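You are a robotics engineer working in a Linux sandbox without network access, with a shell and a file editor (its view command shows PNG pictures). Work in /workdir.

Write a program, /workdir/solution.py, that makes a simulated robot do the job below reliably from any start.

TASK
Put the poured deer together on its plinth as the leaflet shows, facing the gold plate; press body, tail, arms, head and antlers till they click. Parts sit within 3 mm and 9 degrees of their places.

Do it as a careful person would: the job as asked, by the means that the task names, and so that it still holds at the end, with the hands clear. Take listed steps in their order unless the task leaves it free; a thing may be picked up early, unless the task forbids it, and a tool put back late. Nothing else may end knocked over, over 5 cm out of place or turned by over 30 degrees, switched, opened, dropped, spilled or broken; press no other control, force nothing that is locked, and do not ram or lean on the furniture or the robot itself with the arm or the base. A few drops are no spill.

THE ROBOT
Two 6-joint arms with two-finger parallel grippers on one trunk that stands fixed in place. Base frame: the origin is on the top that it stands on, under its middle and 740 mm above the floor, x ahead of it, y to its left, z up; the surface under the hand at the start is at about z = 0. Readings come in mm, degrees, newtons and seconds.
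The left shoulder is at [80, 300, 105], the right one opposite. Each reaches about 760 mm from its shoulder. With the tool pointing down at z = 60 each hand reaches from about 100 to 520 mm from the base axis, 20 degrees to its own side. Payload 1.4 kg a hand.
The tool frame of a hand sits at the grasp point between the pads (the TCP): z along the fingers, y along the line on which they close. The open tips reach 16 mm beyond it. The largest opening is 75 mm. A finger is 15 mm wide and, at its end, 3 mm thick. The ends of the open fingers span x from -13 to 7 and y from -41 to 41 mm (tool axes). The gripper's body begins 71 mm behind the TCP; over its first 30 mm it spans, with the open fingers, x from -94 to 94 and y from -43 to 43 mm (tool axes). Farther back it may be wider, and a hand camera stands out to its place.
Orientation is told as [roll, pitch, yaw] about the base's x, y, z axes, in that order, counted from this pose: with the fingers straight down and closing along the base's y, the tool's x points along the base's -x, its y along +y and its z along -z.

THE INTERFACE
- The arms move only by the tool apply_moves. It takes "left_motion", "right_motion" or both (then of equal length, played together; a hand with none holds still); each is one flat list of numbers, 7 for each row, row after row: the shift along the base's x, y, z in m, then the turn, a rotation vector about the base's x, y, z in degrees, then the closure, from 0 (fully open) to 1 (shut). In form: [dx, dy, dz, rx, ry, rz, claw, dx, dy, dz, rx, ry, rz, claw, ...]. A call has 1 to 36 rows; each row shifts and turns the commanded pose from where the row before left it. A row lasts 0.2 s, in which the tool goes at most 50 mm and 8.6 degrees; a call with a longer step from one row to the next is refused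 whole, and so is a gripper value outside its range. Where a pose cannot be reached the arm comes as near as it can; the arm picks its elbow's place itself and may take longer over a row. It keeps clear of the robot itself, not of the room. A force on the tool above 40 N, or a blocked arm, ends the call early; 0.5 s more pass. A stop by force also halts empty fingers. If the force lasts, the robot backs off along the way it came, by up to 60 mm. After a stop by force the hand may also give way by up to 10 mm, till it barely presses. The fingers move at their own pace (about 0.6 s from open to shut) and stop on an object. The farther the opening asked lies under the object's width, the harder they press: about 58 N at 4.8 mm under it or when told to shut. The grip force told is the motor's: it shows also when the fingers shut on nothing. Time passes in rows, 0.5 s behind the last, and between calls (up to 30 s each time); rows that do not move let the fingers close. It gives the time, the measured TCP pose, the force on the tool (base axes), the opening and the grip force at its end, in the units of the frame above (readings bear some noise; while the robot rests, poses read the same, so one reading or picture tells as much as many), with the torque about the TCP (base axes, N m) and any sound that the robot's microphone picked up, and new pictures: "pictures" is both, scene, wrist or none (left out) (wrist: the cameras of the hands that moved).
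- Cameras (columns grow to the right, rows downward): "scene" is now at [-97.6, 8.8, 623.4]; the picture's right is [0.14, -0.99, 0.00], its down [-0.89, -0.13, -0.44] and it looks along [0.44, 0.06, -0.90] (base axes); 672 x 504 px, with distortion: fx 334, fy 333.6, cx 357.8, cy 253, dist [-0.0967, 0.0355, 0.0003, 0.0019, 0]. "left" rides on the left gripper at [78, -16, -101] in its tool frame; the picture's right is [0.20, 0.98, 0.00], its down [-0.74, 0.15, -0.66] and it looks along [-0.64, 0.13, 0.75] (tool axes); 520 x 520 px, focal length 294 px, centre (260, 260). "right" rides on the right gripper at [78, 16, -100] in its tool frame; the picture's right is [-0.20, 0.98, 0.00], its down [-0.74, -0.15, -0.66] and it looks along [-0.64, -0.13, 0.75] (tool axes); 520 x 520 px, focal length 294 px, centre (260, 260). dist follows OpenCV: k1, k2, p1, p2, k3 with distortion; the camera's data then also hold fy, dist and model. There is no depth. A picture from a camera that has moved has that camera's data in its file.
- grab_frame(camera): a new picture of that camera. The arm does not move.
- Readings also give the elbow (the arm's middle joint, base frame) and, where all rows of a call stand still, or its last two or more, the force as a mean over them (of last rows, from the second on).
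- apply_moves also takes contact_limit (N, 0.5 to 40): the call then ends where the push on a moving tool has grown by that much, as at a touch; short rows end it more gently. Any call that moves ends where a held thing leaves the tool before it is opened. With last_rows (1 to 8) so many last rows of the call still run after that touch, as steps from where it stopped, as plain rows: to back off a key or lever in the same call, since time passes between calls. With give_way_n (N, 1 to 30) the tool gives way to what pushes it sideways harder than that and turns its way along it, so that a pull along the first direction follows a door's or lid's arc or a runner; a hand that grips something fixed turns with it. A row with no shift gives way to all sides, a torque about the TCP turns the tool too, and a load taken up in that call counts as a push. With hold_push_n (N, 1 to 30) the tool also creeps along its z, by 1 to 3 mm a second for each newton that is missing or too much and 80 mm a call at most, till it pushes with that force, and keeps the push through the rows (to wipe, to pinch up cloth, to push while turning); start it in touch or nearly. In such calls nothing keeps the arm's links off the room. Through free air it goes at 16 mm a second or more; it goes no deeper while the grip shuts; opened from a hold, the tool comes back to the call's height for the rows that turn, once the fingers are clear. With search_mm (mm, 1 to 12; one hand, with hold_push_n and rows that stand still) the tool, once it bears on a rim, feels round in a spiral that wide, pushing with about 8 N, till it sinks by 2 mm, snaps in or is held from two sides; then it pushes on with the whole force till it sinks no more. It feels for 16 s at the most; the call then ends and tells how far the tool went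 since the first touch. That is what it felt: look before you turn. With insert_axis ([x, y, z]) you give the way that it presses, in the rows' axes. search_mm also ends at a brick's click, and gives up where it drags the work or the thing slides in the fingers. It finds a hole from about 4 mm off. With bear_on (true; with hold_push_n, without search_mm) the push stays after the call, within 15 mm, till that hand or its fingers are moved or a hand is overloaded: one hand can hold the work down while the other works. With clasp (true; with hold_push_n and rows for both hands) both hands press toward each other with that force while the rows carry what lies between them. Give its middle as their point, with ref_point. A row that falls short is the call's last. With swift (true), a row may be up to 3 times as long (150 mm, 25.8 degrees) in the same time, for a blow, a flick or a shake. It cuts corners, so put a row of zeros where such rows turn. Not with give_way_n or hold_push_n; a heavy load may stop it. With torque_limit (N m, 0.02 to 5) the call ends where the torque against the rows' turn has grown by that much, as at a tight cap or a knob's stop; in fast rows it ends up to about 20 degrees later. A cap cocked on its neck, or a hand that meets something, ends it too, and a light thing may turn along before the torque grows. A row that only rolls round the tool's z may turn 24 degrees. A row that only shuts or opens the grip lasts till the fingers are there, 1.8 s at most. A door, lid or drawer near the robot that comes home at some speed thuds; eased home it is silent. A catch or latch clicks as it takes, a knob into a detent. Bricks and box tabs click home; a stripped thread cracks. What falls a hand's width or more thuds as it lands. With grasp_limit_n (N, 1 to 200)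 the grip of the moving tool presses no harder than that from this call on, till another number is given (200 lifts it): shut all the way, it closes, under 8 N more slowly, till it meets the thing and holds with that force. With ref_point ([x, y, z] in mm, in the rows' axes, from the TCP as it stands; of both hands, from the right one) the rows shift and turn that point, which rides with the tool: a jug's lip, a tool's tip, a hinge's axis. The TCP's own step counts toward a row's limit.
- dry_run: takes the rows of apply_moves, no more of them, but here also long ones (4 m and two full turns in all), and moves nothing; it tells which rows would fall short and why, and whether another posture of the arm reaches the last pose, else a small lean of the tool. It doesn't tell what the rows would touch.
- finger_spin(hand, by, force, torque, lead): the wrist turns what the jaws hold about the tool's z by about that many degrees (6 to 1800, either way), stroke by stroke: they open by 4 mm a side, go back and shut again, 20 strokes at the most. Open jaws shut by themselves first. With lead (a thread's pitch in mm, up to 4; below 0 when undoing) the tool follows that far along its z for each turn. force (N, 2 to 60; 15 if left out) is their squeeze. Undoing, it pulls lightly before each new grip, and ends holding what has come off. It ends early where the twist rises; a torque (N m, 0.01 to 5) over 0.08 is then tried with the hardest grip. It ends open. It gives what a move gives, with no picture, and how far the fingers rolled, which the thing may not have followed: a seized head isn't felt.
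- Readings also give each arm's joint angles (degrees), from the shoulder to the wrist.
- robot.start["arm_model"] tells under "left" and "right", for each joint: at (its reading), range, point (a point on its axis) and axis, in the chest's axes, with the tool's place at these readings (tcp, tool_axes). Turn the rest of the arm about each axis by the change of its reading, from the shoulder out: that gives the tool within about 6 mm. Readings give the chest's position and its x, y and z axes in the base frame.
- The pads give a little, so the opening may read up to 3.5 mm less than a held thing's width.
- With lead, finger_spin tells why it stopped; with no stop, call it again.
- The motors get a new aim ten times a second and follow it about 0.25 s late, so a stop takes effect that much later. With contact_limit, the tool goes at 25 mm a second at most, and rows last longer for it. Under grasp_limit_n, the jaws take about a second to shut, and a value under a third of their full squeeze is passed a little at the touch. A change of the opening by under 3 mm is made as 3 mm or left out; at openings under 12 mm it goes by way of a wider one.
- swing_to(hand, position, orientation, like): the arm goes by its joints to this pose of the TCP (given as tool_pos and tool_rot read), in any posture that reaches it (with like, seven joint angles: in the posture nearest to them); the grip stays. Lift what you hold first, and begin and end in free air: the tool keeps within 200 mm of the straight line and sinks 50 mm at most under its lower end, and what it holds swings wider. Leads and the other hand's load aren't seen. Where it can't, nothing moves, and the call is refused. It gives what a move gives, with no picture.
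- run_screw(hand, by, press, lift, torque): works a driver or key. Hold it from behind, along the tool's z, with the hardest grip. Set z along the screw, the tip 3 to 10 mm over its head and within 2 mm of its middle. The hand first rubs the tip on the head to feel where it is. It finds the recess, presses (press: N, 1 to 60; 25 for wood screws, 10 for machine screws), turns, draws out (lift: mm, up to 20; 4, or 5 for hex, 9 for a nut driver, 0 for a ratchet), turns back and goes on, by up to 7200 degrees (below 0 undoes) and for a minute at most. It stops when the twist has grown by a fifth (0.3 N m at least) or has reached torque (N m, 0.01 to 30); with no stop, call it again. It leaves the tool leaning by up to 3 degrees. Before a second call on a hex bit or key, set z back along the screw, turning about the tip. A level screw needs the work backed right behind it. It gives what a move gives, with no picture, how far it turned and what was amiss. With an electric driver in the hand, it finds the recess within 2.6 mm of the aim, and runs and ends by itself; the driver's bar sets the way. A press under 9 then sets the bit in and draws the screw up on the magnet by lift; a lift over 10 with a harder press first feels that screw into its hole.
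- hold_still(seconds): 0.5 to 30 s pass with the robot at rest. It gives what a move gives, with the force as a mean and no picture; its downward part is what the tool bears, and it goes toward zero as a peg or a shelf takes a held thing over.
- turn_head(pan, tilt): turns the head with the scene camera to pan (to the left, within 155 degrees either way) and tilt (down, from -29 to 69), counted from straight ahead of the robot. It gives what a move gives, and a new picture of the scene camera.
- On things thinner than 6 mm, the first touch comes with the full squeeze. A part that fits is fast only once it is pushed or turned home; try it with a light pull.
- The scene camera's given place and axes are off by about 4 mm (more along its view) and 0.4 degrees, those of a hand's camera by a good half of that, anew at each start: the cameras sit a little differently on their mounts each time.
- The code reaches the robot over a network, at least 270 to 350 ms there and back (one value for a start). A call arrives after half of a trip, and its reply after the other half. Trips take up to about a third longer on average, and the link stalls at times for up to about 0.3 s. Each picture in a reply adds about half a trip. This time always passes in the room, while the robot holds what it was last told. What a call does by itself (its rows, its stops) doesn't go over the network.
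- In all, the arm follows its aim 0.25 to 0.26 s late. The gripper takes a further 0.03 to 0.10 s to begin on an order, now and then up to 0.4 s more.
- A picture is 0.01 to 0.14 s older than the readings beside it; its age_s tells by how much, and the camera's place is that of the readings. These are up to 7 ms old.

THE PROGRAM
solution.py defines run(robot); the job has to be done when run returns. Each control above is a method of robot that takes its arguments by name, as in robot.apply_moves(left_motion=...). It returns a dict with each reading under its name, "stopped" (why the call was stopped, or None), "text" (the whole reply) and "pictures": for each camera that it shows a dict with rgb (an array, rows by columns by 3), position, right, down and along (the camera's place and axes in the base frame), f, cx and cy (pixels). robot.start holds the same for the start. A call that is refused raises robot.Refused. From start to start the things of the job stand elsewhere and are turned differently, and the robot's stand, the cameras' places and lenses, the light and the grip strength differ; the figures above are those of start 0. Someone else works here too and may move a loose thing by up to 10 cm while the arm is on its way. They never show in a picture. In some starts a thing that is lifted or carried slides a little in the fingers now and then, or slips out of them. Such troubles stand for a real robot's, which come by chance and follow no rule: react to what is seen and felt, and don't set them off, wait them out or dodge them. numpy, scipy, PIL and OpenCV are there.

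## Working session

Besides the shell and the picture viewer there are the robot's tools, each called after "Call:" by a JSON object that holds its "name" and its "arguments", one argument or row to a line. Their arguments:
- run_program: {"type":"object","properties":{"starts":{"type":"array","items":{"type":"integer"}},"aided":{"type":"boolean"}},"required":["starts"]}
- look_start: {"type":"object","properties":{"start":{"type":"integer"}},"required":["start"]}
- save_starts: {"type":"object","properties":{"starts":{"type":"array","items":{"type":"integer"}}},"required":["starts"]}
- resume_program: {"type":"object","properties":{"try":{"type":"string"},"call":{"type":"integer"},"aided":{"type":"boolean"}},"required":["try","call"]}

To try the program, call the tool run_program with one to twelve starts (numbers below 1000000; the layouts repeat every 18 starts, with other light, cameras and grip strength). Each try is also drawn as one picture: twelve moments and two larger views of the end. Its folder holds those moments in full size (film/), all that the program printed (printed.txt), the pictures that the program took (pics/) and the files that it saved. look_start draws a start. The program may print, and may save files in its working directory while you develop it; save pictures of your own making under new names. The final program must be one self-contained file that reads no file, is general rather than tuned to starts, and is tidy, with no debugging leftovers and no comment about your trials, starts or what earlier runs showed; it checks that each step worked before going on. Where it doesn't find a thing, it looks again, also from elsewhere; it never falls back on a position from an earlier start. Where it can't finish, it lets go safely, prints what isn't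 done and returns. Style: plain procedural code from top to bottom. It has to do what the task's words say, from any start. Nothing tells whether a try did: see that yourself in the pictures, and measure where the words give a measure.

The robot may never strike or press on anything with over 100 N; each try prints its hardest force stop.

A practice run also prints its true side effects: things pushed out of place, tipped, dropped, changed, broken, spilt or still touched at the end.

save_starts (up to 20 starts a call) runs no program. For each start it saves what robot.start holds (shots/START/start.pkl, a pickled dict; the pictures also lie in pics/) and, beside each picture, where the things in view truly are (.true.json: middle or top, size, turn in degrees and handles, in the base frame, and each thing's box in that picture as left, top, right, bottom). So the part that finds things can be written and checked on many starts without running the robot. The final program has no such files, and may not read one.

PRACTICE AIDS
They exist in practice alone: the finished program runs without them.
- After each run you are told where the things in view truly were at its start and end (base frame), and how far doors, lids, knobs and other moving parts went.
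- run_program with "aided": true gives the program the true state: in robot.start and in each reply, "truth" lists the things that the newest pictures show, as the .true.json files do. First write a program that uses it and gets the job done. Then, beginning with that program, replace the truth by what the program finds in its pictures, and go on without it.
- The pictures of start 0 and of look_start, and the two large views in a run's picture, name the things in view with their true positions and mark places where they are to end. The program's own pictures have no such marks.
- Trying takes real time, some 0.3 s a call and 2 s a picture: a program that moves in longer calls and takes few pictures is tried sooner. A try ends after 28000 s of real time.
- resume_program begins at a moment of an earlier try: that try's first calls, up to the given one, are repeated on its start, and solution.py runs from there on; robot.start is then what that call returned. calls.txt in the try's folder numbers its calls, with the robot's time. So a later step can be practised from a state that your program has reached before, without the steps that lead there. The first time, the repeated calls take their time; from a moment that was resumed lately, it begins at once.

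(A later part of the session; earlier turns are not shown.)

View /workdir/view/m0.png

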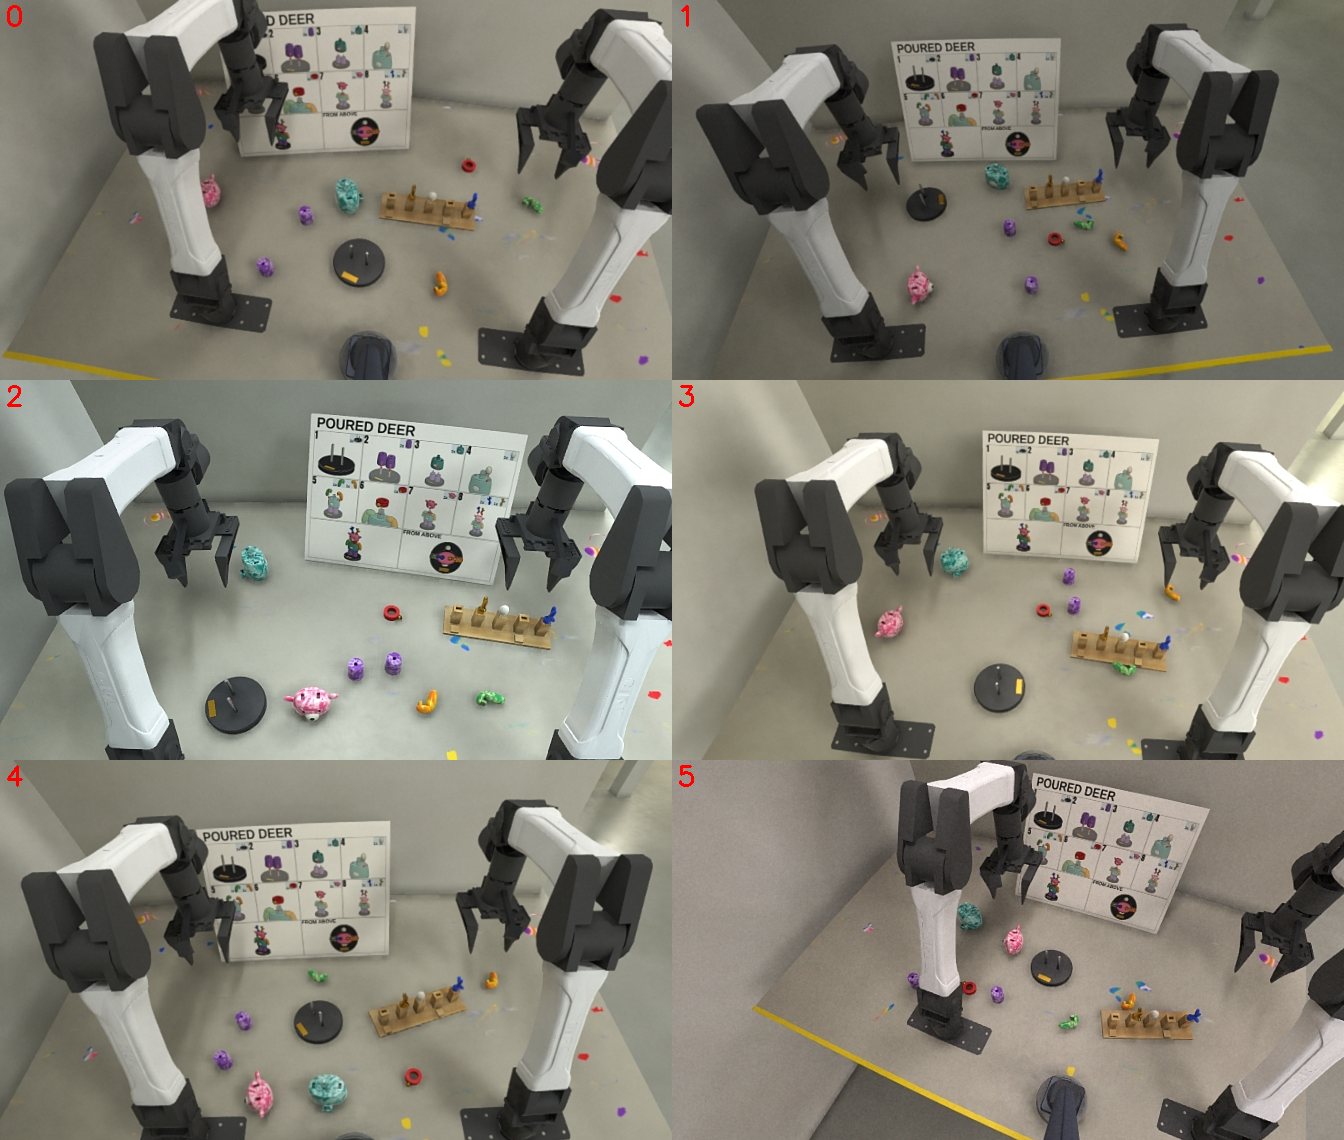

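View /workdir/view/m1.png

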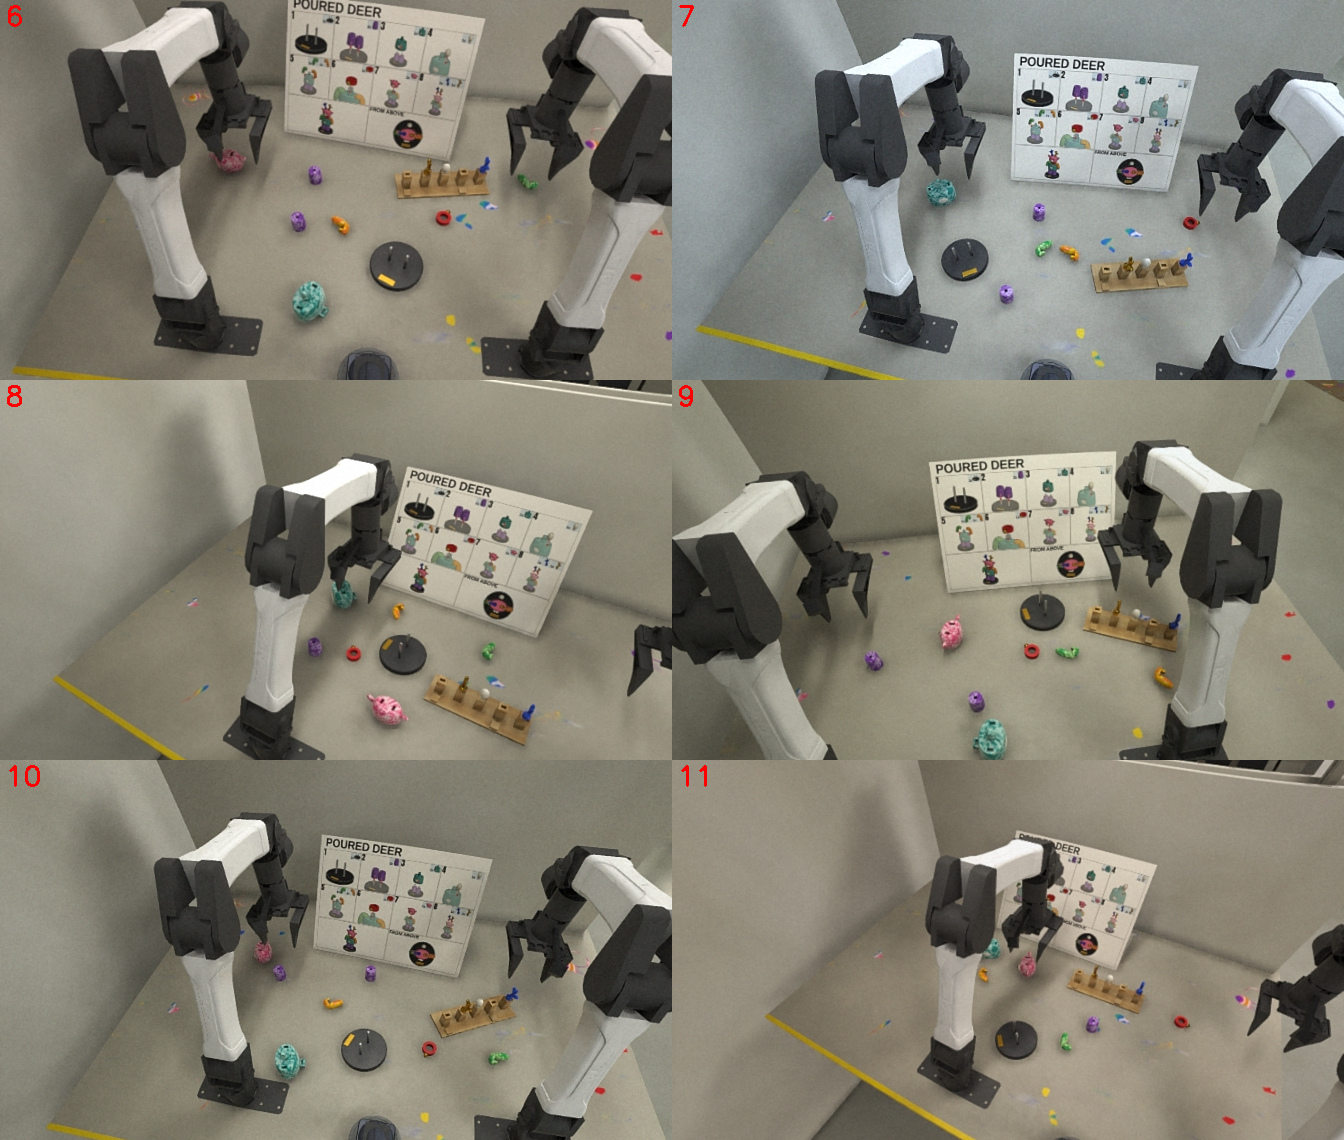

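View /workdir/view/m2.png

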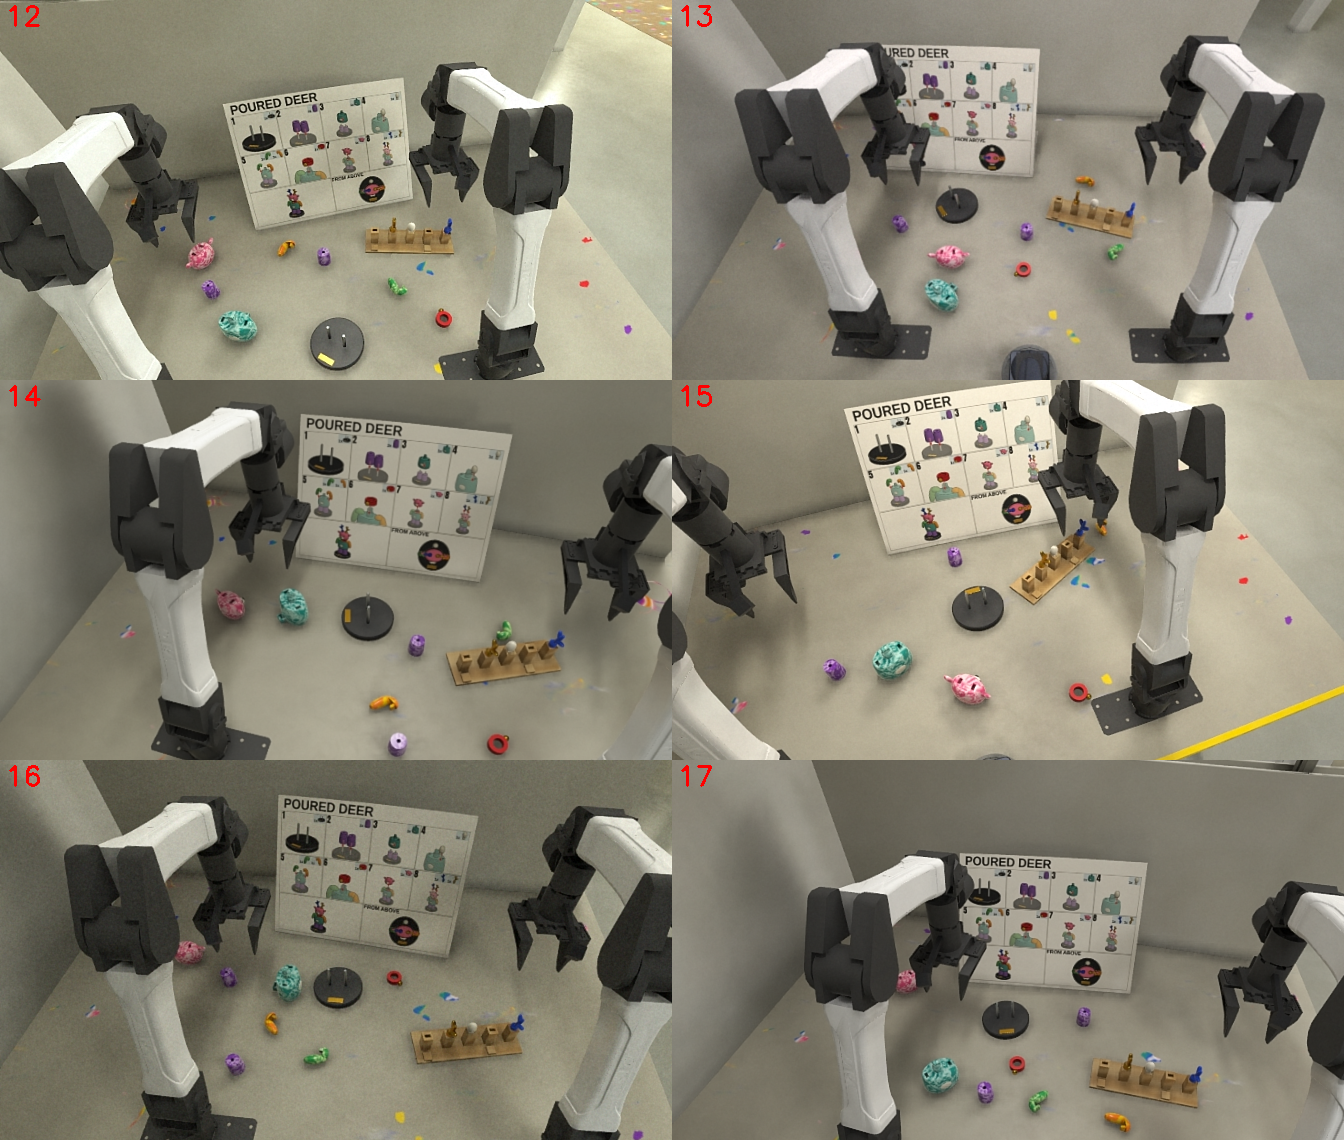

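```bash
cd /workdir; cat > dev/lib0.py <<'E'
import numpy as np, cv2, pickle, time
from scipy.spatial.transform import Rotation as Rot
np.set_printoptions(precision=2, suppress=True, linewidth=160)
DOWN = np.diag([-1.0, 1.0, -1.0])
CAM_T = {'left': np.array([78., -16, -101]), 'right': np.array([78., 16, -100])}
def unit(v): 
    v=np.asarray(v,float); return v/np.linalg.norm(v)
def rot(v): return Rot.from_rotvec(np.asarray(v,float), degrees=True).as_matrix()
def rvec(R): return Rot.from_matrix(R).as_rotvec(degrees=True)
def rpy2R(rpy): return Rot.from_euler('xyz', rpy, degrees=True).as_matrix() @ DOWN
def R2rpy(R): return Rot.from_matrix(R @ DOWN).as_euler('xyz', degrees=True)
def pose(r, h): return np.array(r[h+'_tool_pos'],float), rpy2R(r[h+'_tool_rot'])
def fk(model, q):
    R=np.eye(3); t=np.zeros(3); J=[]
    for i in (0,1,3,4,5,6):
        a=np.array(model['axis'][i]); a=a/np.linalg.norm(a); p=np.array(model['point'][i])
        J.append((R@p+t, R@a))
        Ri=rot(a*(q[i]-model['at'][i]))
        t=R@(p-Ri@p)+t; R=R@Ri
    A=np.array(model['tool_axes'])
    return R@np.array(model['tcp'])+t+[0,0,105], R@A.T, [(p+[0,0,105],a) for p,a in J]
def ik(model, p, R, q0=None):
    q=np.array(model['at'] if q0 is None else q0,float); idx=[0,1,3,4,5,6]
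    lo,hi=np.array(model['range']).T
    for it in range(60):
        pp,RR,J=fk(model,q)
        e=np.r_[p-pp, np.radians(rvec(R@RR.T))*200]
        if np.linalg.norm(e)<0.05: break
        M=np.array([np.r_[np.cross(a,pp-c),a*200] for c,a in J]).T
        dq=np.degrees(np.linalg.solve(M.T@M+np.eye(6)*100,M.T@e))
        dq*=min(1,25/np.abs(dq).max())
        q[idx]+=dq; q=np.clip(q,lo,hi)
    return q, np.linalg.norm(e)
def cam_axes(h):
    s=1 if h=='left' else -1
    C=np.array([[0.20*s,0.98,0],[-0.74,0.15*s,-0.66],[-0.64,0.13*s,0.75]]).T
    u,_,v=np.linalg.svd(C); return u@v
E
cat > dev/t1.py <<'E'
exec(open('dev/lib0.py').read())
d=pickle.load(open('shots/1/start.pkl','rb'))
for h in ['left','right']:
    m=d['arm_model'][h]
    p,R,J=fk(m,m['at']); print(p,R2rpy(R),pose(d,h)[0],d[h+'_tool_rot'])
    print(np.array(m['tool_axes']), pose(d,h)[1])
    c=d['pictures'][h]; p,R=pose(d,h)
    print('cam',R.T@(c['position']-p), R.T@np.array([c['right'],c['down'],c['along']]).T)
m=d['arm_model']['left']
for z in [10,60,120,170,220,260]:
    print(z,[ (r, int(ik(m,np.array([60+r,300,z]),DOWN)[1]<1)) for r in range(50,600,25) if ik(m,np.array([60+r,300,z]),DOWN)[1]<1][::1][0], [r for r in range(50,600,10) if ik(m,np.array([60+r,300,z]),DOWN)[1]<1][-1])
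for s in range(18):
    d=pickle.load(open(f'shots/{s}/start.pkl','rb'))
    o=[]
    for h in ['left','right']:
        c=d['pictures'][h]; p,R=pose(d,h)
        o+=[R.T@(c['position']-p), R.T@c['along'],c['f']]
    c=d['pictures']['scene']
    print(s,*o, c['position'],c['f'],c['cx'],c['cy'], d['arm_model']['left']['point'][0],d['chest position'])
E
python3 dev/t1.py
```

```text
[398.5 296.8 118.1] [-0.28  1.04 -0.11] [398.3 296.8 118.1] [-0.3, 1.0, -0.1]
[[-1.    0.    0.02]
 [ 0.    1.   -0.  ]
 [-0.02 -0.   -1.  ]] [[-1.    0.   -0.02]
 [ 0.    1.   -0.01]
 [ 0.02 -0.01 -1.  ]]
cam [  78.55  -15.46 -100.86] [[ 0.2  -0.74 -0.64]
 [ 0.98  0.15  0.13]
 [-0.   -0.66  0.75]]
[ 398.2 -297.1  119.6] [0.22 1.65 0.13] [ 398.3 -297.   119.6] [0.2, 1.6, 0.1]
[[-1.   -0.    0.03]
 [-0.    1.    0.  ]
 [-0.03  0.   -1.  ]] [[-1.   -0.   -0.03]
 [-0.    1.    0.  ]
 [ 0.03  0.   -1.  ]]
cam [  78.42   16.18 -100.79] [[-0.2  -0.74 -0.64]
 [ 0.98 -0.15 -0.13]
 [-0.   -0.66  0.75]]
10 (50, 1) 460
60 (50, 1) 440
120 (75, 1) 390
170 (150, 1) 290Traceback (most recent call last):
  File "/workdir/dev/t1.py", line 11, in <module>
    print(z,[ (r, int(ik(m,np.array([60+r,300,z]),DOWN)[1]<1)) for r in range(50,600,25) if ik(m,np.array([60+r,300,z]),DOWN)[1]<1][::1][0], [r for r in range(50,600,10) if ik(m,np.array([60+r,300,z]),DOWN)[1]<1][-1])
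            ~~~~~~~~~~~~~~~~~~~~~~~~~~~~~~~~~~~~~~~~~~~~~~~~~~~~~~~~~~~~~~~~~~~~~~~~~~~~~~~~~~~~~~~~~~~~~~~~~~~~~~~~~~~~~~~~~~~~~~~~~~~~^^^
IndexError: list index out of range
```

```bash
cd /workdir; cat > dev/mv0.py <<'E'
S={'cmd':{}, 'claw':{'left':0.,'right':0.}, 'r':None}
def init(robot):
    S['r']=robot.start; S['model']=robot.start.get('arm_model')
    for h in ('left','right'): S['cmd'][h]=pose(robot.start,h)
def show(r,h,tag=''):
    print(tag,'t',r['time_s'],'pos',r[h+'_tool_pos'],'rot',r[h+'_tool_rot'],'F',r[h+'_force'],'T',r[h+'_torque'],'w',r[h+'_grip_width'],'q',r[h+'_joint angles'],'stop',r['stopped'])
def go(robot,h,p,R,claw=None,step=35,ang=8,rest=2,frm=None,**kw):
    p0,R0=frm or S['cmd'][h]
    if claw is not None: S['claw'][h]=claw
    d=np.asarray(p,float)-p0; w=rvec(R@R0.T)
    n=int(max(1,np.ceil(np.linalg.norm(d)/step),np.ceil(np.linalg.norm(w)/ang)))
    rows=[[*(d/n/1000),*(w/n),S['claw'][h]]]*n+[[0]*6+[S['claw'][h]]]*rest
    while rows:
        k=kw if len(rows)<=36 else {}
        r=robot.apply_moves(**{h+'_motion':[float(x) for row in rows[:36] for x in row]},**k); rows=rows[36:]
    S['cmd'][h]=(np.asarray(p,float),R); S['r']=r
    return r
E
cat > dev/e1.py <<'E'
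def run(robot):
    init(robot); h='left'
    # how commands persist
    p,R=S['cmd'][h]
    for i in range(3):
        r=go(robot,h,p,R); show(r,h,'zero')
    print(r['text'])
    for dz in [5,10,15,20,15,10,5,0]:
        r=go(robot,h,p+[0,0,dz],R); show(r,h,f'dz{dz}')
    for dx in [-1,-2,-3,-4,-5,-6,-7,-8,-7,-6,-5,-4,-3,-2,-1,0]:
        r=go(robot,h,p+[dx,0,0],R); show(r,h,f'dx{dx}')
    for dy in [-1,-2,-3,-4,-5,-6,-7,-8,-7,-6,-5,-4,-3,-2,-1,0]:
        r=go(robot,h,p+[0,dy,0],R); show(r,h,f'dy{dy}')
    R1=rot([0,-45,0])@DOWN
    r=go(robot,h,[430,280,200],R1); show(r,h)
    for y,z,x in [(200,250,590),(100,250,580),(100,160,535),(200,160,545)]:
        r=go(robot,h,[x,y,z],R1,pictures='wrist'); show(r,h,str((x,y,z)))
    r=go(robot,h,[400,300,200],R1); show(r,h)
    h='right'
    r=go(robot,h,[430,-280,200],R1); show(r,h)
    for y,z,x in [(-90,250,565),(10,250,575),(10,160,530),(-90,160,520)]:
        r=go(robot,h,[x,y,z],R1,pictures='wrist'); show(r,h,str((x,y,z)))
    r=go(robot,h,[400,-300,200],R1,pictures='both'); show(r,h)
    print(r['text'])
    print(r.keys())
E
cat dev/lib0.py dev/mv0.py dev/e1.py > solution.py
```

```text
(no output)
```

Call:
{"name": "run_program", "arguments": {
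  "starts": [1],
  "aided": true
}}

```text
start 1: the program ran to its end; ended at 89 s after 55 calls; force stops 0; side effects: none; picture: runs/003_start1/film.png
truly, at the start (base frame, mm): figure plinth middle [414.0, 221.0, 32.0], turned 7.0 degrees; deer leg middle [156.0, -31.0, 18.0], turned -61.0 degrees; deer leg middle [309.0, 7.0, 18.0], turned 111.0 degrees; bell collar middle [272.0, -104.0, 6.0], turned -22.0 degrees; deer body middle [475.0, 28.0, 37.0], turned -121.0 degrees; deer head middle [172.0, 211.0, 23.0], turned -2.0 degrees; deer tail middle [415.0, -143.0, 51.0], turned -87.0 degrees; deer arm middle [251.0, -257.0, 10.0], turned 139.0 degrees; antler middle [402.0, -102.0, 61.0], turned -177.0 degrees; deer arm middle [312.0, -178.0, 10.0], turned -42.0 degrees; antler middle [408.0, -227.0, 61.0], turned 3.0 degrees; figure parts rack middle [411.0, -143.0, 22.0], turned -87.0 degrees; deer leaflet middle [654.0, 61.0, 133.0], turned -95.0 degrees
truly, at the end (base frame, mm): figure plinth middle [414.0, 221.0, 32.0], turned 7.0 degrees; deer leg middle [156.0, -31.0, 18.0], turned -61.0 degrees; deer leg middle [309.0, 7.0, 18.0], turned 111.0 degrees; bell collar middle [272.0, -104.0, 6.0], turned -22.0 degrees; deer body middle [475.0, 28.0, 37.0], turned -121.0 degrees; deer head middle [172.0, 211.0, 23.0], turned -2.0 degrees; deer tail middle [415.0, -143.0, 51.0], turned -87.0 degrees; deer arm middle [251.0, -257.0, 10.0], turned 139.0 degrees; antler middle [402.0, -102.0, 61.0], turned -177.0 degrees; deer arm middle [312.0, -178.0, 10.0], turned -42.0 degrees; antler middle [408.0, -227.0, 61.0], turned 3.0 degrees; figure parts rack middle [411.0, -143.0, 22.0], turned -87.0 degrees; deer leaflet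 middle [654.0, 61.0, 133.0], turned -95.0 degrees
1 pos [407.4, 378.3, 200.7] rot [0.1, -45.5, -0.2] F [1.6, -0.8, -0.2] T [-0.02, 0.0, 0.0] w 75.0 q [-16.8, -10.9, 0.0, 106.1, 40.5, 78.2, -12.0] stop None
 t 77.5 pos [429.6, -279.9, 198.8] rot [-0.1, -44.7, 0.3] F [0.7, -0.4, 0.9] T [0.01, 0.02, 0.03] w 75.0 q [4.0, -8.1, 0.0, 104.1, 39.5, 92.8, 2.6] stop None
(565, -90, 250) t 79.8 pos [555.2, -102.3, 251.7] rot [0.9, -46.0, -0.3] F [-1.4, -1.5, -0.3] T [0.01, -0.05, 0.03] w 75.0 q [25.7, 44.3, 0.0, 20.4, 72.1, 107.5, 18.6] stop None
(575, 10, 250) t 81.0 pos [554.1, -98.6, 247.7] rot [0.5, -45.4, 0.0] F [-1.3, -0.3, 0.5] T [0.01, 0.0, -0.01] w 75.0 q [26.2, 46.9, 0.0, 16.1, 74.7, 107.8, 19.0] stop None
(530, 10, 160) t 83.0 pos [511.6, -96.4, 155.2] rot [0.1, -44.9, 0.2] F [1.2, 0.9, 1.4] T [0.0, -0.01, -0.01] w 75.0 q [29.0, 21.6, 0.0, 80.1, 37.2, 109.8, 21.3] stop None
(520, -90, 160) t 85.3 pos [501.1, -197.1, 153.5] rot [-0.2, -44.6, 0.1] F [0.5, 0.0, 0.8] T [0.01, 0.01, -0.02] w 75.0 q [16.2, 10.4, 0.0, 95.2, 31.0, 101.4, 11.6] stop None
 t 88.3 pos [381.8, -407.5, 191.3] rot [0.0, -44.7, -0.1] F [-0.3, 0.7, 0.0] T [0.01, -0.02, -0.01] w 75.0 q [-24.5, -13.3, 0.0, 109.4, 41.8, 73.1, -17.9] stop None
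time_s: 88.3
left_tool_pos: [407.1, 378.3, 200.4]
left_tool_rot: [0.1, -45.4, -0.2]
left_force: [-0.4, -0.1, 0.3]
left_mean force: [0.39, 0.07, -0.02]
left_torque: [0.02, -0.02, 0.04]
left_grip_width: 75.0
left_grip_force: 0.0
left_joint angles: [-16.8, -10.9, 0.0, 106.2, 40.5, 78.1, -12.0]
left_elbow: [30.9, 291.2, 363.9]
right_tool_pos: [381.8, -407.5, 191.3]
right_tool_rot: [0.0, -44.7, -0.1]
right_force: [-0.3, 0.7, 0.0]
right_mean force: [-0.42, 0.2, -0.57]
right_torque: [0.01, -0.02, -0.01]
right_grip_width: 75.0
right_grip_force: 0.0
right_joint angles: [-24.5, -13.3, 0.0, 109.4, 41.8, 73.1, -17.9]
right_elbow: [23.1, -283.2, 361.9]
right joints allow a turn about the tool's z of: [140.0, -100.0]
chest position: [0.2, -0.1, 104.9]
chest axes: [[1.0, 0.0, 0.0], [0.0, 1.0, 0.0], [0.0, 0.0, 1.0]]
head pan, tilt: [-5.2, 61.3]
dict_keys(['stopped', 'text', 'time_s', 'left_tool_pos', 'left_tool_rot', 'left_force', 'left_mean force', 'left_torque', 'left_grip_width', 'left_grip_force', 'left_joint angles', 'left_elbow', 'right_tool_pos', 'right_tool_rot', 'right_force', 'right_mean force', 'right_torque', 'right_grip_width', 'right_grip_force', 'right_joint angles', 'right_elbow', "right joints allow a turn about the tool's z of", 'chest position', 'chest axes', 'head pan, tilt', 'truth', 'pictures'])
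```

```bash
cd /workdir; ls runs/003_start1 runs/003_start1/pics; cut -c1-200 runs/003_start1/printed.txt | head -85; head -5 runs/003_start1/calls.txt | cut -c1-300
```

```text
runs/003_start1:
calls.txt
film
film.png
pics
printed.txt
solution.py

runs/003_start1/pics:
000_left.json
000_left.png
000_right.json
000_right.png
000_scene.json
000_scene.png
056_left.json
056_left.png
057_left.json
057_left.png
058_left.json
058_left.png
060_left.json
060_left.png
064_right.json
064_right.png
065_right.json
065_right.png
066_right.json
066_right.png
068_right.json
068_right.png
069_right.json
069_right.png
069_scene.json
069_scene.png
zero t 1.3 pos [398.4, 296.5, 118.1] rot [-0.3, 1.0, -0.1] F [0.5, -0.1, 0.7] T [-0.01, -0.03, 0.02] w 75.0 q [0.4, 25.9, 0.0, 74.5, 80.7, 89.7, 0.3] stop None
zero t 2.8 pos [398.4, 296.5, 118.1] rot [-0.3, 1.0, -0.1] F [0.8, -0.2, 0.8] T [-0.02, -0.01, 0.04] w 75.0 q [0.4, 25.9, 0.0, 74.5, 80.7, 89.7, 0.3] stop None
zero t 4.2 pos [398.4, 296.5, 118.1] rot [-0.3, 1.0, -0.1] F [-0.2, 0.3, -0.1] T [-0.02, -0.02, 0.01] w 75.0 q [0.4, 25.9, 0.0, 74.5, 80.7, 89.7, 0.3] stop None
time_s: 4.2
left_tool_pos: [398.4, 296.5, 118.1]
left_tool_rot: [-0.3, 1.0, -0.1]
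left_force: [-0.2, 0.3, -0.1]
left_mean force: [-0.03, -0.06, -0.14]
left_torque: [-0.02, -0.02, 0.01]
left_grip_width: 75.0
left_grip_force: 0.2
left_joint angles: [0.4, 25.9, 0.0, 74.5, 80.7, 89.7, 0.3]
left_elbow: [195.0, 299.0, 343.0]
right_tool_pos: [398.4, -296.8, 119.5]
right_tool_rot: [0.2, 1.6, 0.2]
right_force: [0.0, -0.4, 0.0]
right_mean force: [-0.2, -0.29, 0.22]
right_torque: [0.03, -0.03, 0.01]
right_grip_width: 75.0
right_grip_force: 0.1
right_joint angles: [0.4, 26.4, 0.0, 73.5, 81.7, 89.8, 0.2]
right_elbow: [196.9, -299.0, 340.9]
left joints allow a turn about the tool's z of: [120.0, -120.0]
chest position: [0.2, -0.1, 104.9]
chest axes: [[1.0, 0.0, 0.0], [0.0, 1.0, 0.0], [0.0, 0.0, 1.0]]
head pan, tilt: [-5.2, 61.3]
dz5 t 5.7 pos [398.1, 295.9, 122.5] rot [-0.3, 1.1, -0.2] F [-0.6, 0.2, -0.9] T [0.03, -0.03, -0.04] w 75.0 q [0.5, 25.8, 0.0, 73.5, 81.7, 89.7, 0.3] stop None
dz10 t 7.1 pos [398.5, 296.3, 129.3] rot [-0.3, 0.8, -0.2] F [-1.0, -1.2, -0.2] T [0.02, 0.0, -0.03] w 75.0 q [0.4, 25.8, 0.0, 71.9, 83.0, 89.7, 0.3] stop None
dz15 t 8.6 pos [398.4, 296.2, 134.5] rot [-0.3, 0.7, -0.1] F [0.3, 0.6, -0.5] T [-0.02, -0.01, -0.04] w 75.0 q [0.4, 25.8, 0.0, 70.8, 84.1, 89.7, 0.3] stop None
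dz20 t 10.0 pos [399.1, 296.5, 138.9] rot [-0.3, 0.8, -0.1] F [0.0, 0.2, -0.8] T [0.01, 0.0, -0.02] w 75.0 q [0.4, 26.2, 0.0, 69.2, 85.3, 89.7, 0.3] stop None
dz15 t 11.4 pos [399.2, 296.6, 135.6] rot [-0.3, 0.8, -0.1] F [-0.3, -0.3, -0.1] T [0.0, 0.03, -0.04] w 75.0 q [0.4, 26.2, 0.0, 70.0, 84.6, 89.7, 0.2] stop None
dz10 t 12.9 pos [398.4, 297.0, 127.7] rot [-0.3, 1.2, -0.1] F [1.3, 0.2, 0.3] T [-0.01, 0.01, 0.01] w 75.0 q [0.3, 26.2, 0.0, 71.8, 83.2, 89.7, 0.2] stop None
dz5 t 14.3 pos [398.6, 296.9, 122.3] rot [-0.3, 1.4, -0.1] F [0.1, 0.7, 0.2] T [0.01, -0.01, -0.02] w 75.0 q [0.3, 26.2, 0.0, 73.1, 82.0, 89.7, 0.2] stop None
dz0 t 15.8 pos [398.5, 296.9, 116.1] rot [-0.3, 1.4, -0.1] F [0.1, -0.2, -0.9] T [0.0, 0.01, 0.01] w 75.0 q [0.3, 26.2, 0.0, 74.6, 80.6, 89.7, 0.2] stop None
dx-1 t 17.2 pos [397.9, 297.0, 116.8] rot [-0.3, 1.3, -0.1] F [1.3, 0.7, 0.7] T [-0.01, 0.0, 0.02] w 75.0 q [0.3, 25.9, 0.0, 74.7, 80.7, 89.7, 0.2] stop None
dx-2 t 18.7 pos [396.8, 296.9, 116.6] rot [-0.3, 1.3, -0.1] F [2.1, -0.5, 1.2] T [0.0, 0.02, -0.03] w 75.0 q [0.4, 25.7, 0.0, 75.1, 80.5, 89.7, 0.2] stop None
dx-3 t 20.1 pos [395.3, 296.9, 116.6] rot [-0.3, 1.4, -0.2] F [0.2, -0.2, 0.8] T [-0.01, 0.05, -0.02] w 75.0 q [0.4, 25.4, 0.0, 75.7, 80.3, 89.7, 0.2] stop None
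dx-4 t 21.6 pos [394.5, 296.5, 117.3] rot [-0.3, 1.3, -0.2] F [0.3, 0.2, 0.9] T [-0.04, -0.03, -0.03] w 75.0 q [0.4, 25.1, 0.0, 75.8, 80.4, 89.7, 0.2] stop None
dx-5 t 23.0 pos [393.5, 296.8, 116.8] rot [-0.3, 1.4, -0.2] F [0.6, -0.1, -0.1] T [-0.01, -0.01, 0.01] w 75.0 q [0.4, 24.9, 0.0, 76.2, 80.3, 89.7, 0.2] stop None
dx-6 t 24.5 pos [392.4, 296.6, 116.6] rot [-0.3, 1.4, -0.2] F [0.8, -0.3, -0.5] T [0.05, 0.01, 0.01] w 75.0 q [0.4, 24.7, 0.0, 76.6, 80.1, 89.7, 0.2] stop None
dx-7 t 25.9 pos [391.5, 296.7, 116.7] rot [-0.3, 1.4, -0.2] F [1.0, 0.3, 1.2] T [0.04, 0.02, 0.01] w 75.0 q [0.4, 24.4, 0.0, 77.0, 79.9, 89.7, 0.2] stop None
dx-8 t 27.4 pos [389.9, 296.7, 116.4] rot [-0.3, 1.4, -0.2] F [0.5, -0.4, 1.0] T [-0.01, 0.0, 0.02] w 75.0 q [0.4, 24.1, 0.0, 77.5, 79.8, 89.7, 0.2] stop None
dx-7 t 28.8 pos [389.9, 296.6, 116.3] rot [-0.3, 1.4, -0.2] F [0.0, 0.7, -0.1] T [-0.01, 0.0, 0.02] w 75.0 q [0.4, 24.1, 0.0, 77.5, 79.8, 89.7, 0.2] stop None
dx-6 t 30.3 pos [391.1, 296.7, 117.3] rot [-0.3, 1.2, -0.2] F [-0.5, -0.1, 0.0] T [0.01, -0.01, 0.03] w 75.0 q [0.4, 24.1, 0.0, 77.2, 79.8, 89.7, 0.2] stop None
dx-5 t 31.7 pos [392.9, 296.3, 118.7] rot [-0.3, 0.9, -0.2] F [-0.6, -0.5, 0.4] T [0.0, 0.02, 0.01] w 75.0 q [0.4, 24.3, 0.0, 76.6, 80.0, 89.7, 0.2] stop None
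dx-4 t 33.2 pos [392.9, 296.3, 118.7] rot [-0.3, 0.9, -0.2] F [-0.1, 0.2, -0.3] T [-0.03, 0.01, -0.01] w 75.0 q [0.4, 24.3, 0.0, 76.5, 80.0, 89.7, 0.2] stop None
dx-3 t 34.6 pos [395.2, 296.3, 118.6] rot [-0.3, 0.9, -0.2] F [-0.1, -1.0, 0.2] T [-0.01, 0.0, -0.04] w 75.0 q [0.4, 24.8, 0.0, 75.8, 80.2, 89.7, 0.2] stop None
dx-2 t 36.0 pos [396.6, 296.6, 118.6] rot [-0.3, 0.8, -0.2] F [-0.9, -0.5, -0.3] T [-0.01, 0.0, 0.0] w 75.0 q [0.4, 25.2, 0.0, 75.3, 80.3, 89.7, 0.2] stop None
dx-1 t 37.5 pos [397.7, 296.6, 118.6] rot [-0.3, 0.8, -0.2] F [0.1, 0.0, -0.4] T [-0.01, -0.01, -0.01] w 75.0 q [0.4, 25.4, 0.0, 75.1, 80.3, 89.7, 0.2] stop None
dx0 t 39.0 pos [398.4, 296.5, 118.1] rot [-0.3, 0.8, -0.2] F [-0.3, 1.0, -0.7] T [0.01, 0.01, 0.03] w 75.0 q [0.4, 25.6, 0.0, 74.8, 80.4, 89.7, 0.2] stop None
dy-1 t 40.4 pos [399.4, 295.9, 118.7] rot [-0.3, 0.8, -0.1] F [-0.1, -0.2, 0.3] T [0.01, 0.0, 0.02] w 75.0 q [0.5, 25.8, 0.0, 74.4, 80.6, 89.7, 0.3] stop None
dy-2 t 41.9 pos [399.0, 295.3, 118.3] rot [-0.3, 0.9, -0.1] F [0.4, 0.0, 0.5] T [0.0, 0.01, 0.0] w 75.0 q [0.6, 25.8, 0.0, 74.5, 80.6, 89.7, 0.5] stop None
dy-3 t 43.3 pos [399.1, 294.2, 118.0] rot [-0.3, 0.9, -0.1] F [-0.5, -0.1, 0.3] T [-0.04, 0.0, 0.0] w 75.0 q [0.8, 25.8, 0.0, 74.5, 80.5, 89.7, 0.6] stop None
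dy-4 t 44.8 pos [398.5, 292.7, 118.3] rot [-0.3, 1.0, -0.1] F [-0.7, 1.2, 0.5] T [-0.04, 0.01, -0.02] w 75.0 q [1.0, 25.8, 0.0, 74.5, 80.6, 89.7, 0.8] stop None
dy-5 t 46.2 pos [398.5, 292.7, 118.4] rot [-0.3, 1.0, -0.2] F [-0.5, -0.7, 0.2] T [-0.01, 0.0, 0.01] w 75.0 q [1.0, 25.8, 0.0, 74.5, 80.6, 89.7, 0.8] stop None
dy-6 t 47.7 pos [398.8, 291.6, 118.2] rot [-0.3, 0.9, -0.2] F [0.0, 0.7, 0.1] T [0.02, -0.03, -0.03] w 75.0 q [1.1, 25.8, 0.0, 74.6, 80.5, 89.7, 1.0] stop None
dy-7 t 49.1 pos [398.6, 290.8, 118.0] rot [-0.3, 1.0, -0.2] F [-0.1, 0.2, -0.7] T [0.0, 0.03, -0.01] w 75.0 q [1.3, 25.8, 0.0, 74.5, 80.6, 89.7, 1.1] stop None
dy-8 t 50.5 pos [398.7, 289.3, 118.3] rot [-0.3, 1.0, -0.2] F [-0.2, 0.0, -0.5] T [-0.01, -0.01, 0.0] w 75.0 q [1.5, 25.8, 0.0, 74.5, 80.6, 89.7, 1.3] stop None
dy-7 t 52.0 pos [398.7, 289.2, 118.3] rot [-0.3, 1.0, -0.2] F [0.0, 1.0, -0.4] T [0.01, 0.01, -0.01] w 75.0 q [1.5, 25.8, 0.0, 74.5, 80.6, 89.7, 1.3] stop None
dy-6 t 53.4 pos [398.4, 290.5, 118.2] rot [-0.3, 1.0, -0.1] F [-0.3, 0.0, -0.2] T [0.0, 0.03, -0.03] w 75.0 q [1.3, 25.8, 0.0, 74.5, 80.6, 89.7, 1.2] stop None
dy-5 t 54.9 pos [398.4, 290.9, 118.2] rot [-0.3, 1.0, -0.1] F [-1.0, 0.2, -0.4] T [0.0, 0.01, -0.03] w 75.0 q [1.2, 25.8, 0.0, 74.5, 80.6, 89.7, 1.1] stop None
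dy-4 t 56.3 pos [398.6, 291.8, 118.4] rot [-0.3, 1.0, -0.1] F [-1.1, 0.5, 0.1] T [-0.01, -0.01, 0.04] w 75.0 q [1.1, 25.8, 0.0, 74.5, 80.6, 89.7, 1.0] stop None
dy-3 t 57.8 pos [398.8, 293.0, 118.2] rot [-0.3, 1.0, -0.1] F [0.3, -0.8, -0.7] T [-0.01, 0.01, 0.01] w 75.0 q [0.9, 25.8, 0.0, 74.5, 80.6, 89.7, 0.9] stop None
dy-2 t 59.2 pos [398.8, 293.6, 118.2] rot [-0.3, 1.0, -0.1] F [0.1, -0.7, -0.6] T [0.04, 0.02, 0.0] w 75.0 q [0.8, 25.8, 0.0, 74.5, 80.6, 89.7, 0.8] stop None
dy-1 t 60.7 pos [398.8, 295.1, 118.3] rot [-0.3, 1.0, 0.0] F [-0.1, -0.2, 0.3] T [0.03, 0.02, 0.0] w 75.0 q [0.6, 25.8, 0.0, 74.5, 80.6, 89.7, 0.6] stop None
dy0 t 62.1 pos [398.8, 295.5, 118.3] rot [-0.3, 1.0, 0.0] F [-0.8, 0.8, -0.7] T [0.0, -0.02, 0.05] w 75.0 q [0.6, 25.8, 0.0, 74.5, 80.6, 89.7, 0.5] stop None
 t 64.6 pos [429.8, 280.3, 200.3] rot [0.0, -44.7, 0.0] F [0.3, -0.5, 0.1] T [0.02, -0.03, -0.01] w 75.0 q [3.9, -8.1, 0.0, 103.7, 39.7, 92.7, 2.8] stop None
(590, 200, 250) t 67.0 pos [589.1, 201.9, 257.5] rot [-0.6, -46.2, 0.3] F [-1.5, 1.1, -0.1] T [0.01, -0.05, -0.04] w 75.0 q [12.5, 44.0, 0.0, 20.1, 70.4, 98.6, 8.9] stop None
(580, 100, 250) t 68.2 pos [585.0, 178.5, 237.7] rot [0.5, -43.3, -0.5] F [-0.2, -0.4, -0.1] T [0.01, 0.01, -0.03] w 75.0 q [15.4, 48.9, 0.0, 14.0, 74.9, 100.6, 11.0] stop None
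(535, 100, 160) t 70.4 pos [542.0, 178.1, 154.5] rot [0.2, -44.7, -0.5] F [0.7, 0.0, -0.1] T [0.01, -0.01, -0.01] w 75.0 q [17.1, 20.3, 0.0, 82.3, 34.0, 101.9, 12.0] stop None
(545, 200, 160) t 72.5 pos [551.6, 280.0, 157.6] rot [0.1, -45.1, 0.0] F [0.4, -0.7, -0.4] T [-0.01, 0.03, 0.03] w 75.0 q [2.9, 17.8, 0.0, 85.5, 31.6, 92.1, 2.0] stop None
 t 75.1 pos [407.4, 378.3, 200.7] rot [0.1, -45.5, -0.2] F [1.6, -0.8, -0.2] T [-0.02, 0.0, 0.0] w 75.0 q [-16.8, -10.9, 0.0, 106.1, 40.5, 78.2, -12.0] stop None
 t 77.5 pos [429.6, -279.9, 198.8] rot [-0.1, -44.7, 0.3] F [0.7, -0.4, 0.9] T [0.01, 0.02, 0.03] w 75.0 q [4.0, -8.1, 0.0, 104.1, 39.5, 92.8, 2.6] stop None
(565, -90, 250) t 79.8 pos [555.2, -102.3, 251.7] rot [0.9, -46.0, -0.3] F [-1.4, -1.5, -0.3] T [0.01, -0.05, 0.03] w 75.0 q [25.7, 44.3, 0.0, 20.4, 72.1, 107.5, 18.6] stop None
(575, 10, 250) t 81.0 pos [554.1, -98.6, 247.7] rot [0.5, -45.4, 0.0] F [-1.3, -0.3, 0.5] T [0.01, 0.0, -0.01] w 75.0 q [26.2, 46.9, 0.0, 16.1, 74.7, 107.8, 19.0] stop None
(530, 10, 160) t 83.0 pos [511.6, -96.4, 155.2] rot [0.1, -44.9, 0.2] F [1.2, 0.9, 1.4] T [0.0, -0.01, -0.01] w 75.0 q [29.0, 21.6, 0.0, 80.1, 37.2, 109.8, 21.3] stop None
(520, -90, 160) t 85.3 pos [501.1, -197.1, 153.5] rot [-0.2, -44.6, 0.1] F [0.5, 0.0, 0.8] T [0.01, 0.01, -0.02] w 75.0 q [16.2, 10.4, 0.0, 95.2, 31.0, 101.4, 11.6] stop None
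 t 88.3 pos [381.8, -407.5, 191.3] rot [0.0, -44.7, -0.1] F [-0.3, 0.7, 0.0] T [0.01, -0.02, -0.01] w 75.0 q [-24.5, -13.3, 0.0, 109.4, 41.8, 73.1, -17.9] stop None
time_s: 88.3
left_tool_pos: [407.1, 378.3, 200.4]
left_tool_rot: [0.1, -45.4, -0.2]
left_force: [-0.4, -0.1, 0.3]
left_mean force: [0.39, 0.07, -0.02]
left_torque: [0.02, -0.02, 0.04]
left_grip_width: 75.0
1 1.3 s apply_moves
2 2.8 s apply_moves
3 4.2 s apply_moves
4 5.7 s apply_moves
5 7.1 s apply_moves
```

```bash
cd /workdir; cat > dev/tile.py <<'E'
import sys, cv2, numpy as np
# tile.py out cols scale flip files...
out,cols,sc,flip=sys.argv[1],int(sys.argv[2]),float(sys.argv[3]),int(sys.argv[4])
ims=[]
for f in sys.argv[5:]:
    im=cv2.imread(f)
    if flip: im=im[::-1,::-1]
    im=cv2.resize(im,None,fx=sc,fy=sc,interpolation=cv2.INTER_CUBIC if sc>1 else cv2.INTER_AREA)
    cv2.putText(im,f.split('/')[-1][:-4],(5,15),0,0.5,(0,255,255),1); ims.append(im)
H=max(i.shape[0] for i in ims); W=max(i.shape[1] for i in ims)
ims=[cv2.copyMakeBorder(i,0,H-i.shape[0],0,W-i.shape[1],0) for i in ims]
while len(ims)%cols: ims.append(ims[0]*0)
cv2.imwrite(out,np.vstack([np.hstack(ims[i:i+cols]) for i in range(0,len(ims),cols)]))
E
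P=runs/003_start1/pics; python3 dev/tile.py view/a.png 3 1 1 $P/056_left.png $P/057_left.png $P/058_left.png $P/064_right.png $P/065_right.png $P/066_right.png
```

```text
(no output)
```

View /workdir/view/a.png

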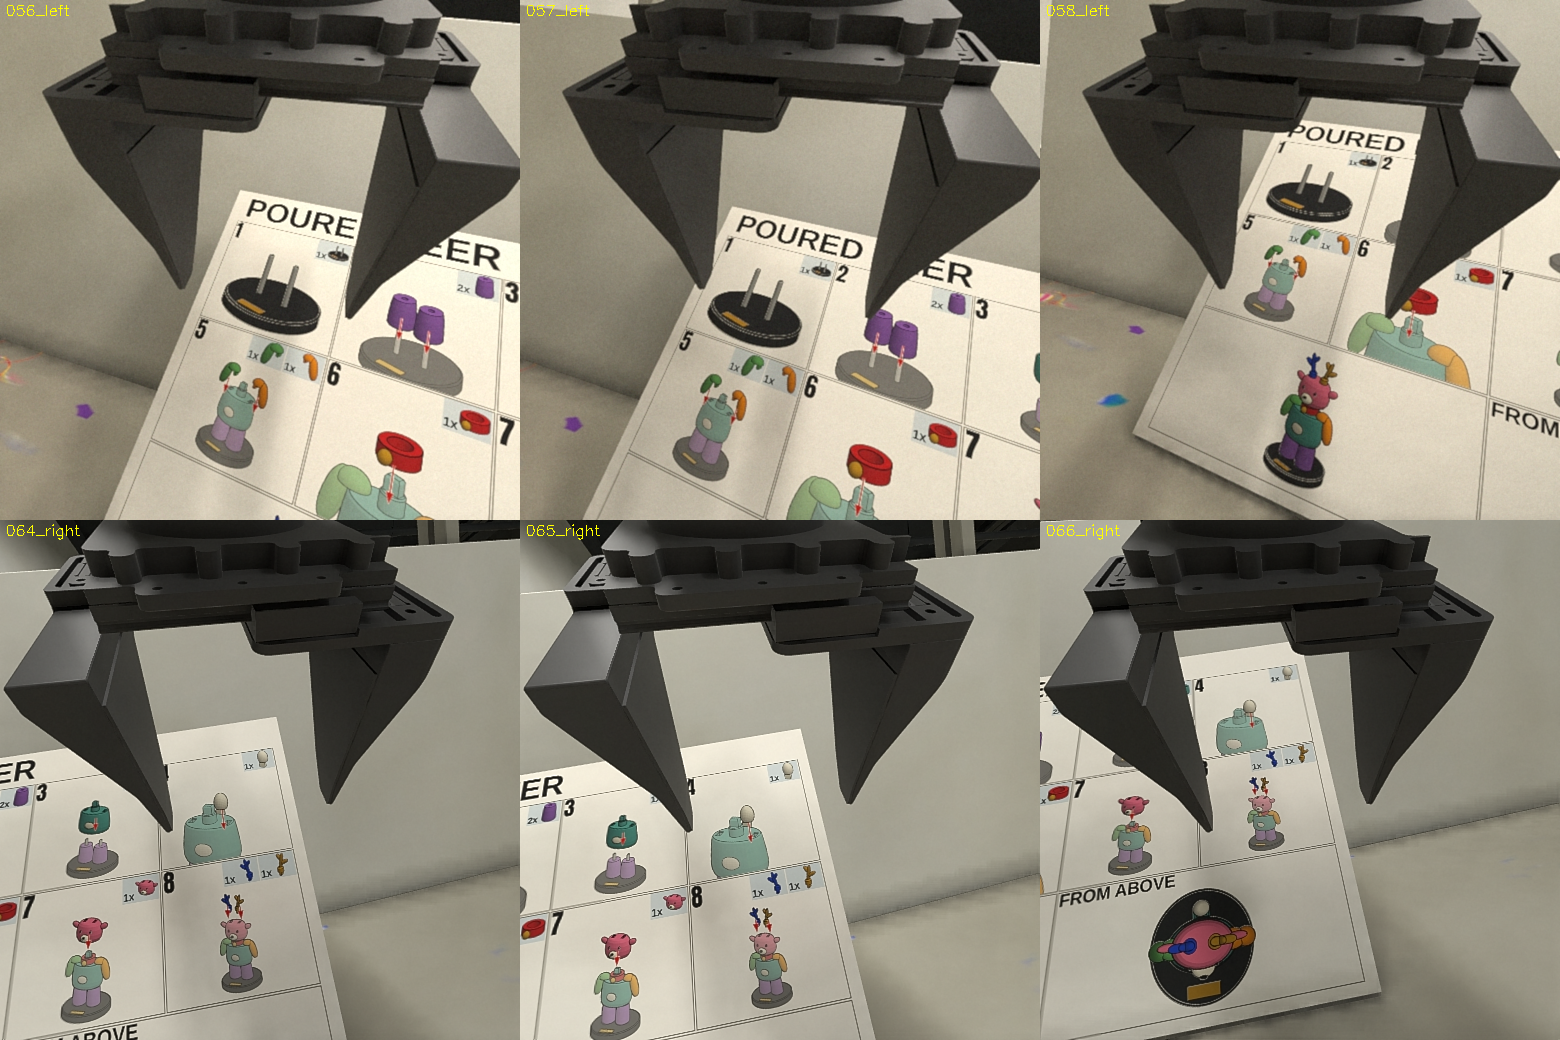

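```bash
cd /workdir; cat > dev/crop.py <<'E'
import sys, cv2, numpy as np
# crop.py out cols size  file:x,y,half[,f] ...
out,cols,size=sys.argv[1],int(sys.argv[2]),int(sys.argv[3])
ims=[]
for a in sys.argv[4:]:
    f,b=a.split(':'); b=b.split(','); x,y,h=map(int,b[:3])
    im=cv2.imread(f)
    if len(b)>3: im=im[::-1,::-1]
    im=cv2.copyMakeBorder(im,300,300,300,300,0)[y-h+300:y+h+300,x-h+300:x+h+300]
    im=cv2.resize(im,(size,size),interpolation=cv2.INTER_LANCZOS4)
    cv2.putText(im,f.split('/')[-1][:-4],(5,15),0,0.5,(0,255,255),1); ims.append(im)
while len(ims)%cols: ims.append(ims[0]*0)
cv2.imwrite(out,np.vstack([np.hstack(ims[i:i+cols]) for i in range(0,len(ims),cols)]))
E
P=runs/003_start1/pics; python3 dev/crop.py view/a.png 3 500 $P/056_left.png:255,400,80,f $P/056_left.png:390,460,70,f $P/058_left.png:265,420,75,f $P/065_right.png:225,310,60,f $P/064_right.png:245,410,75,f $P/066_right.png:162,427,65,f
```

```text
(no output)
```

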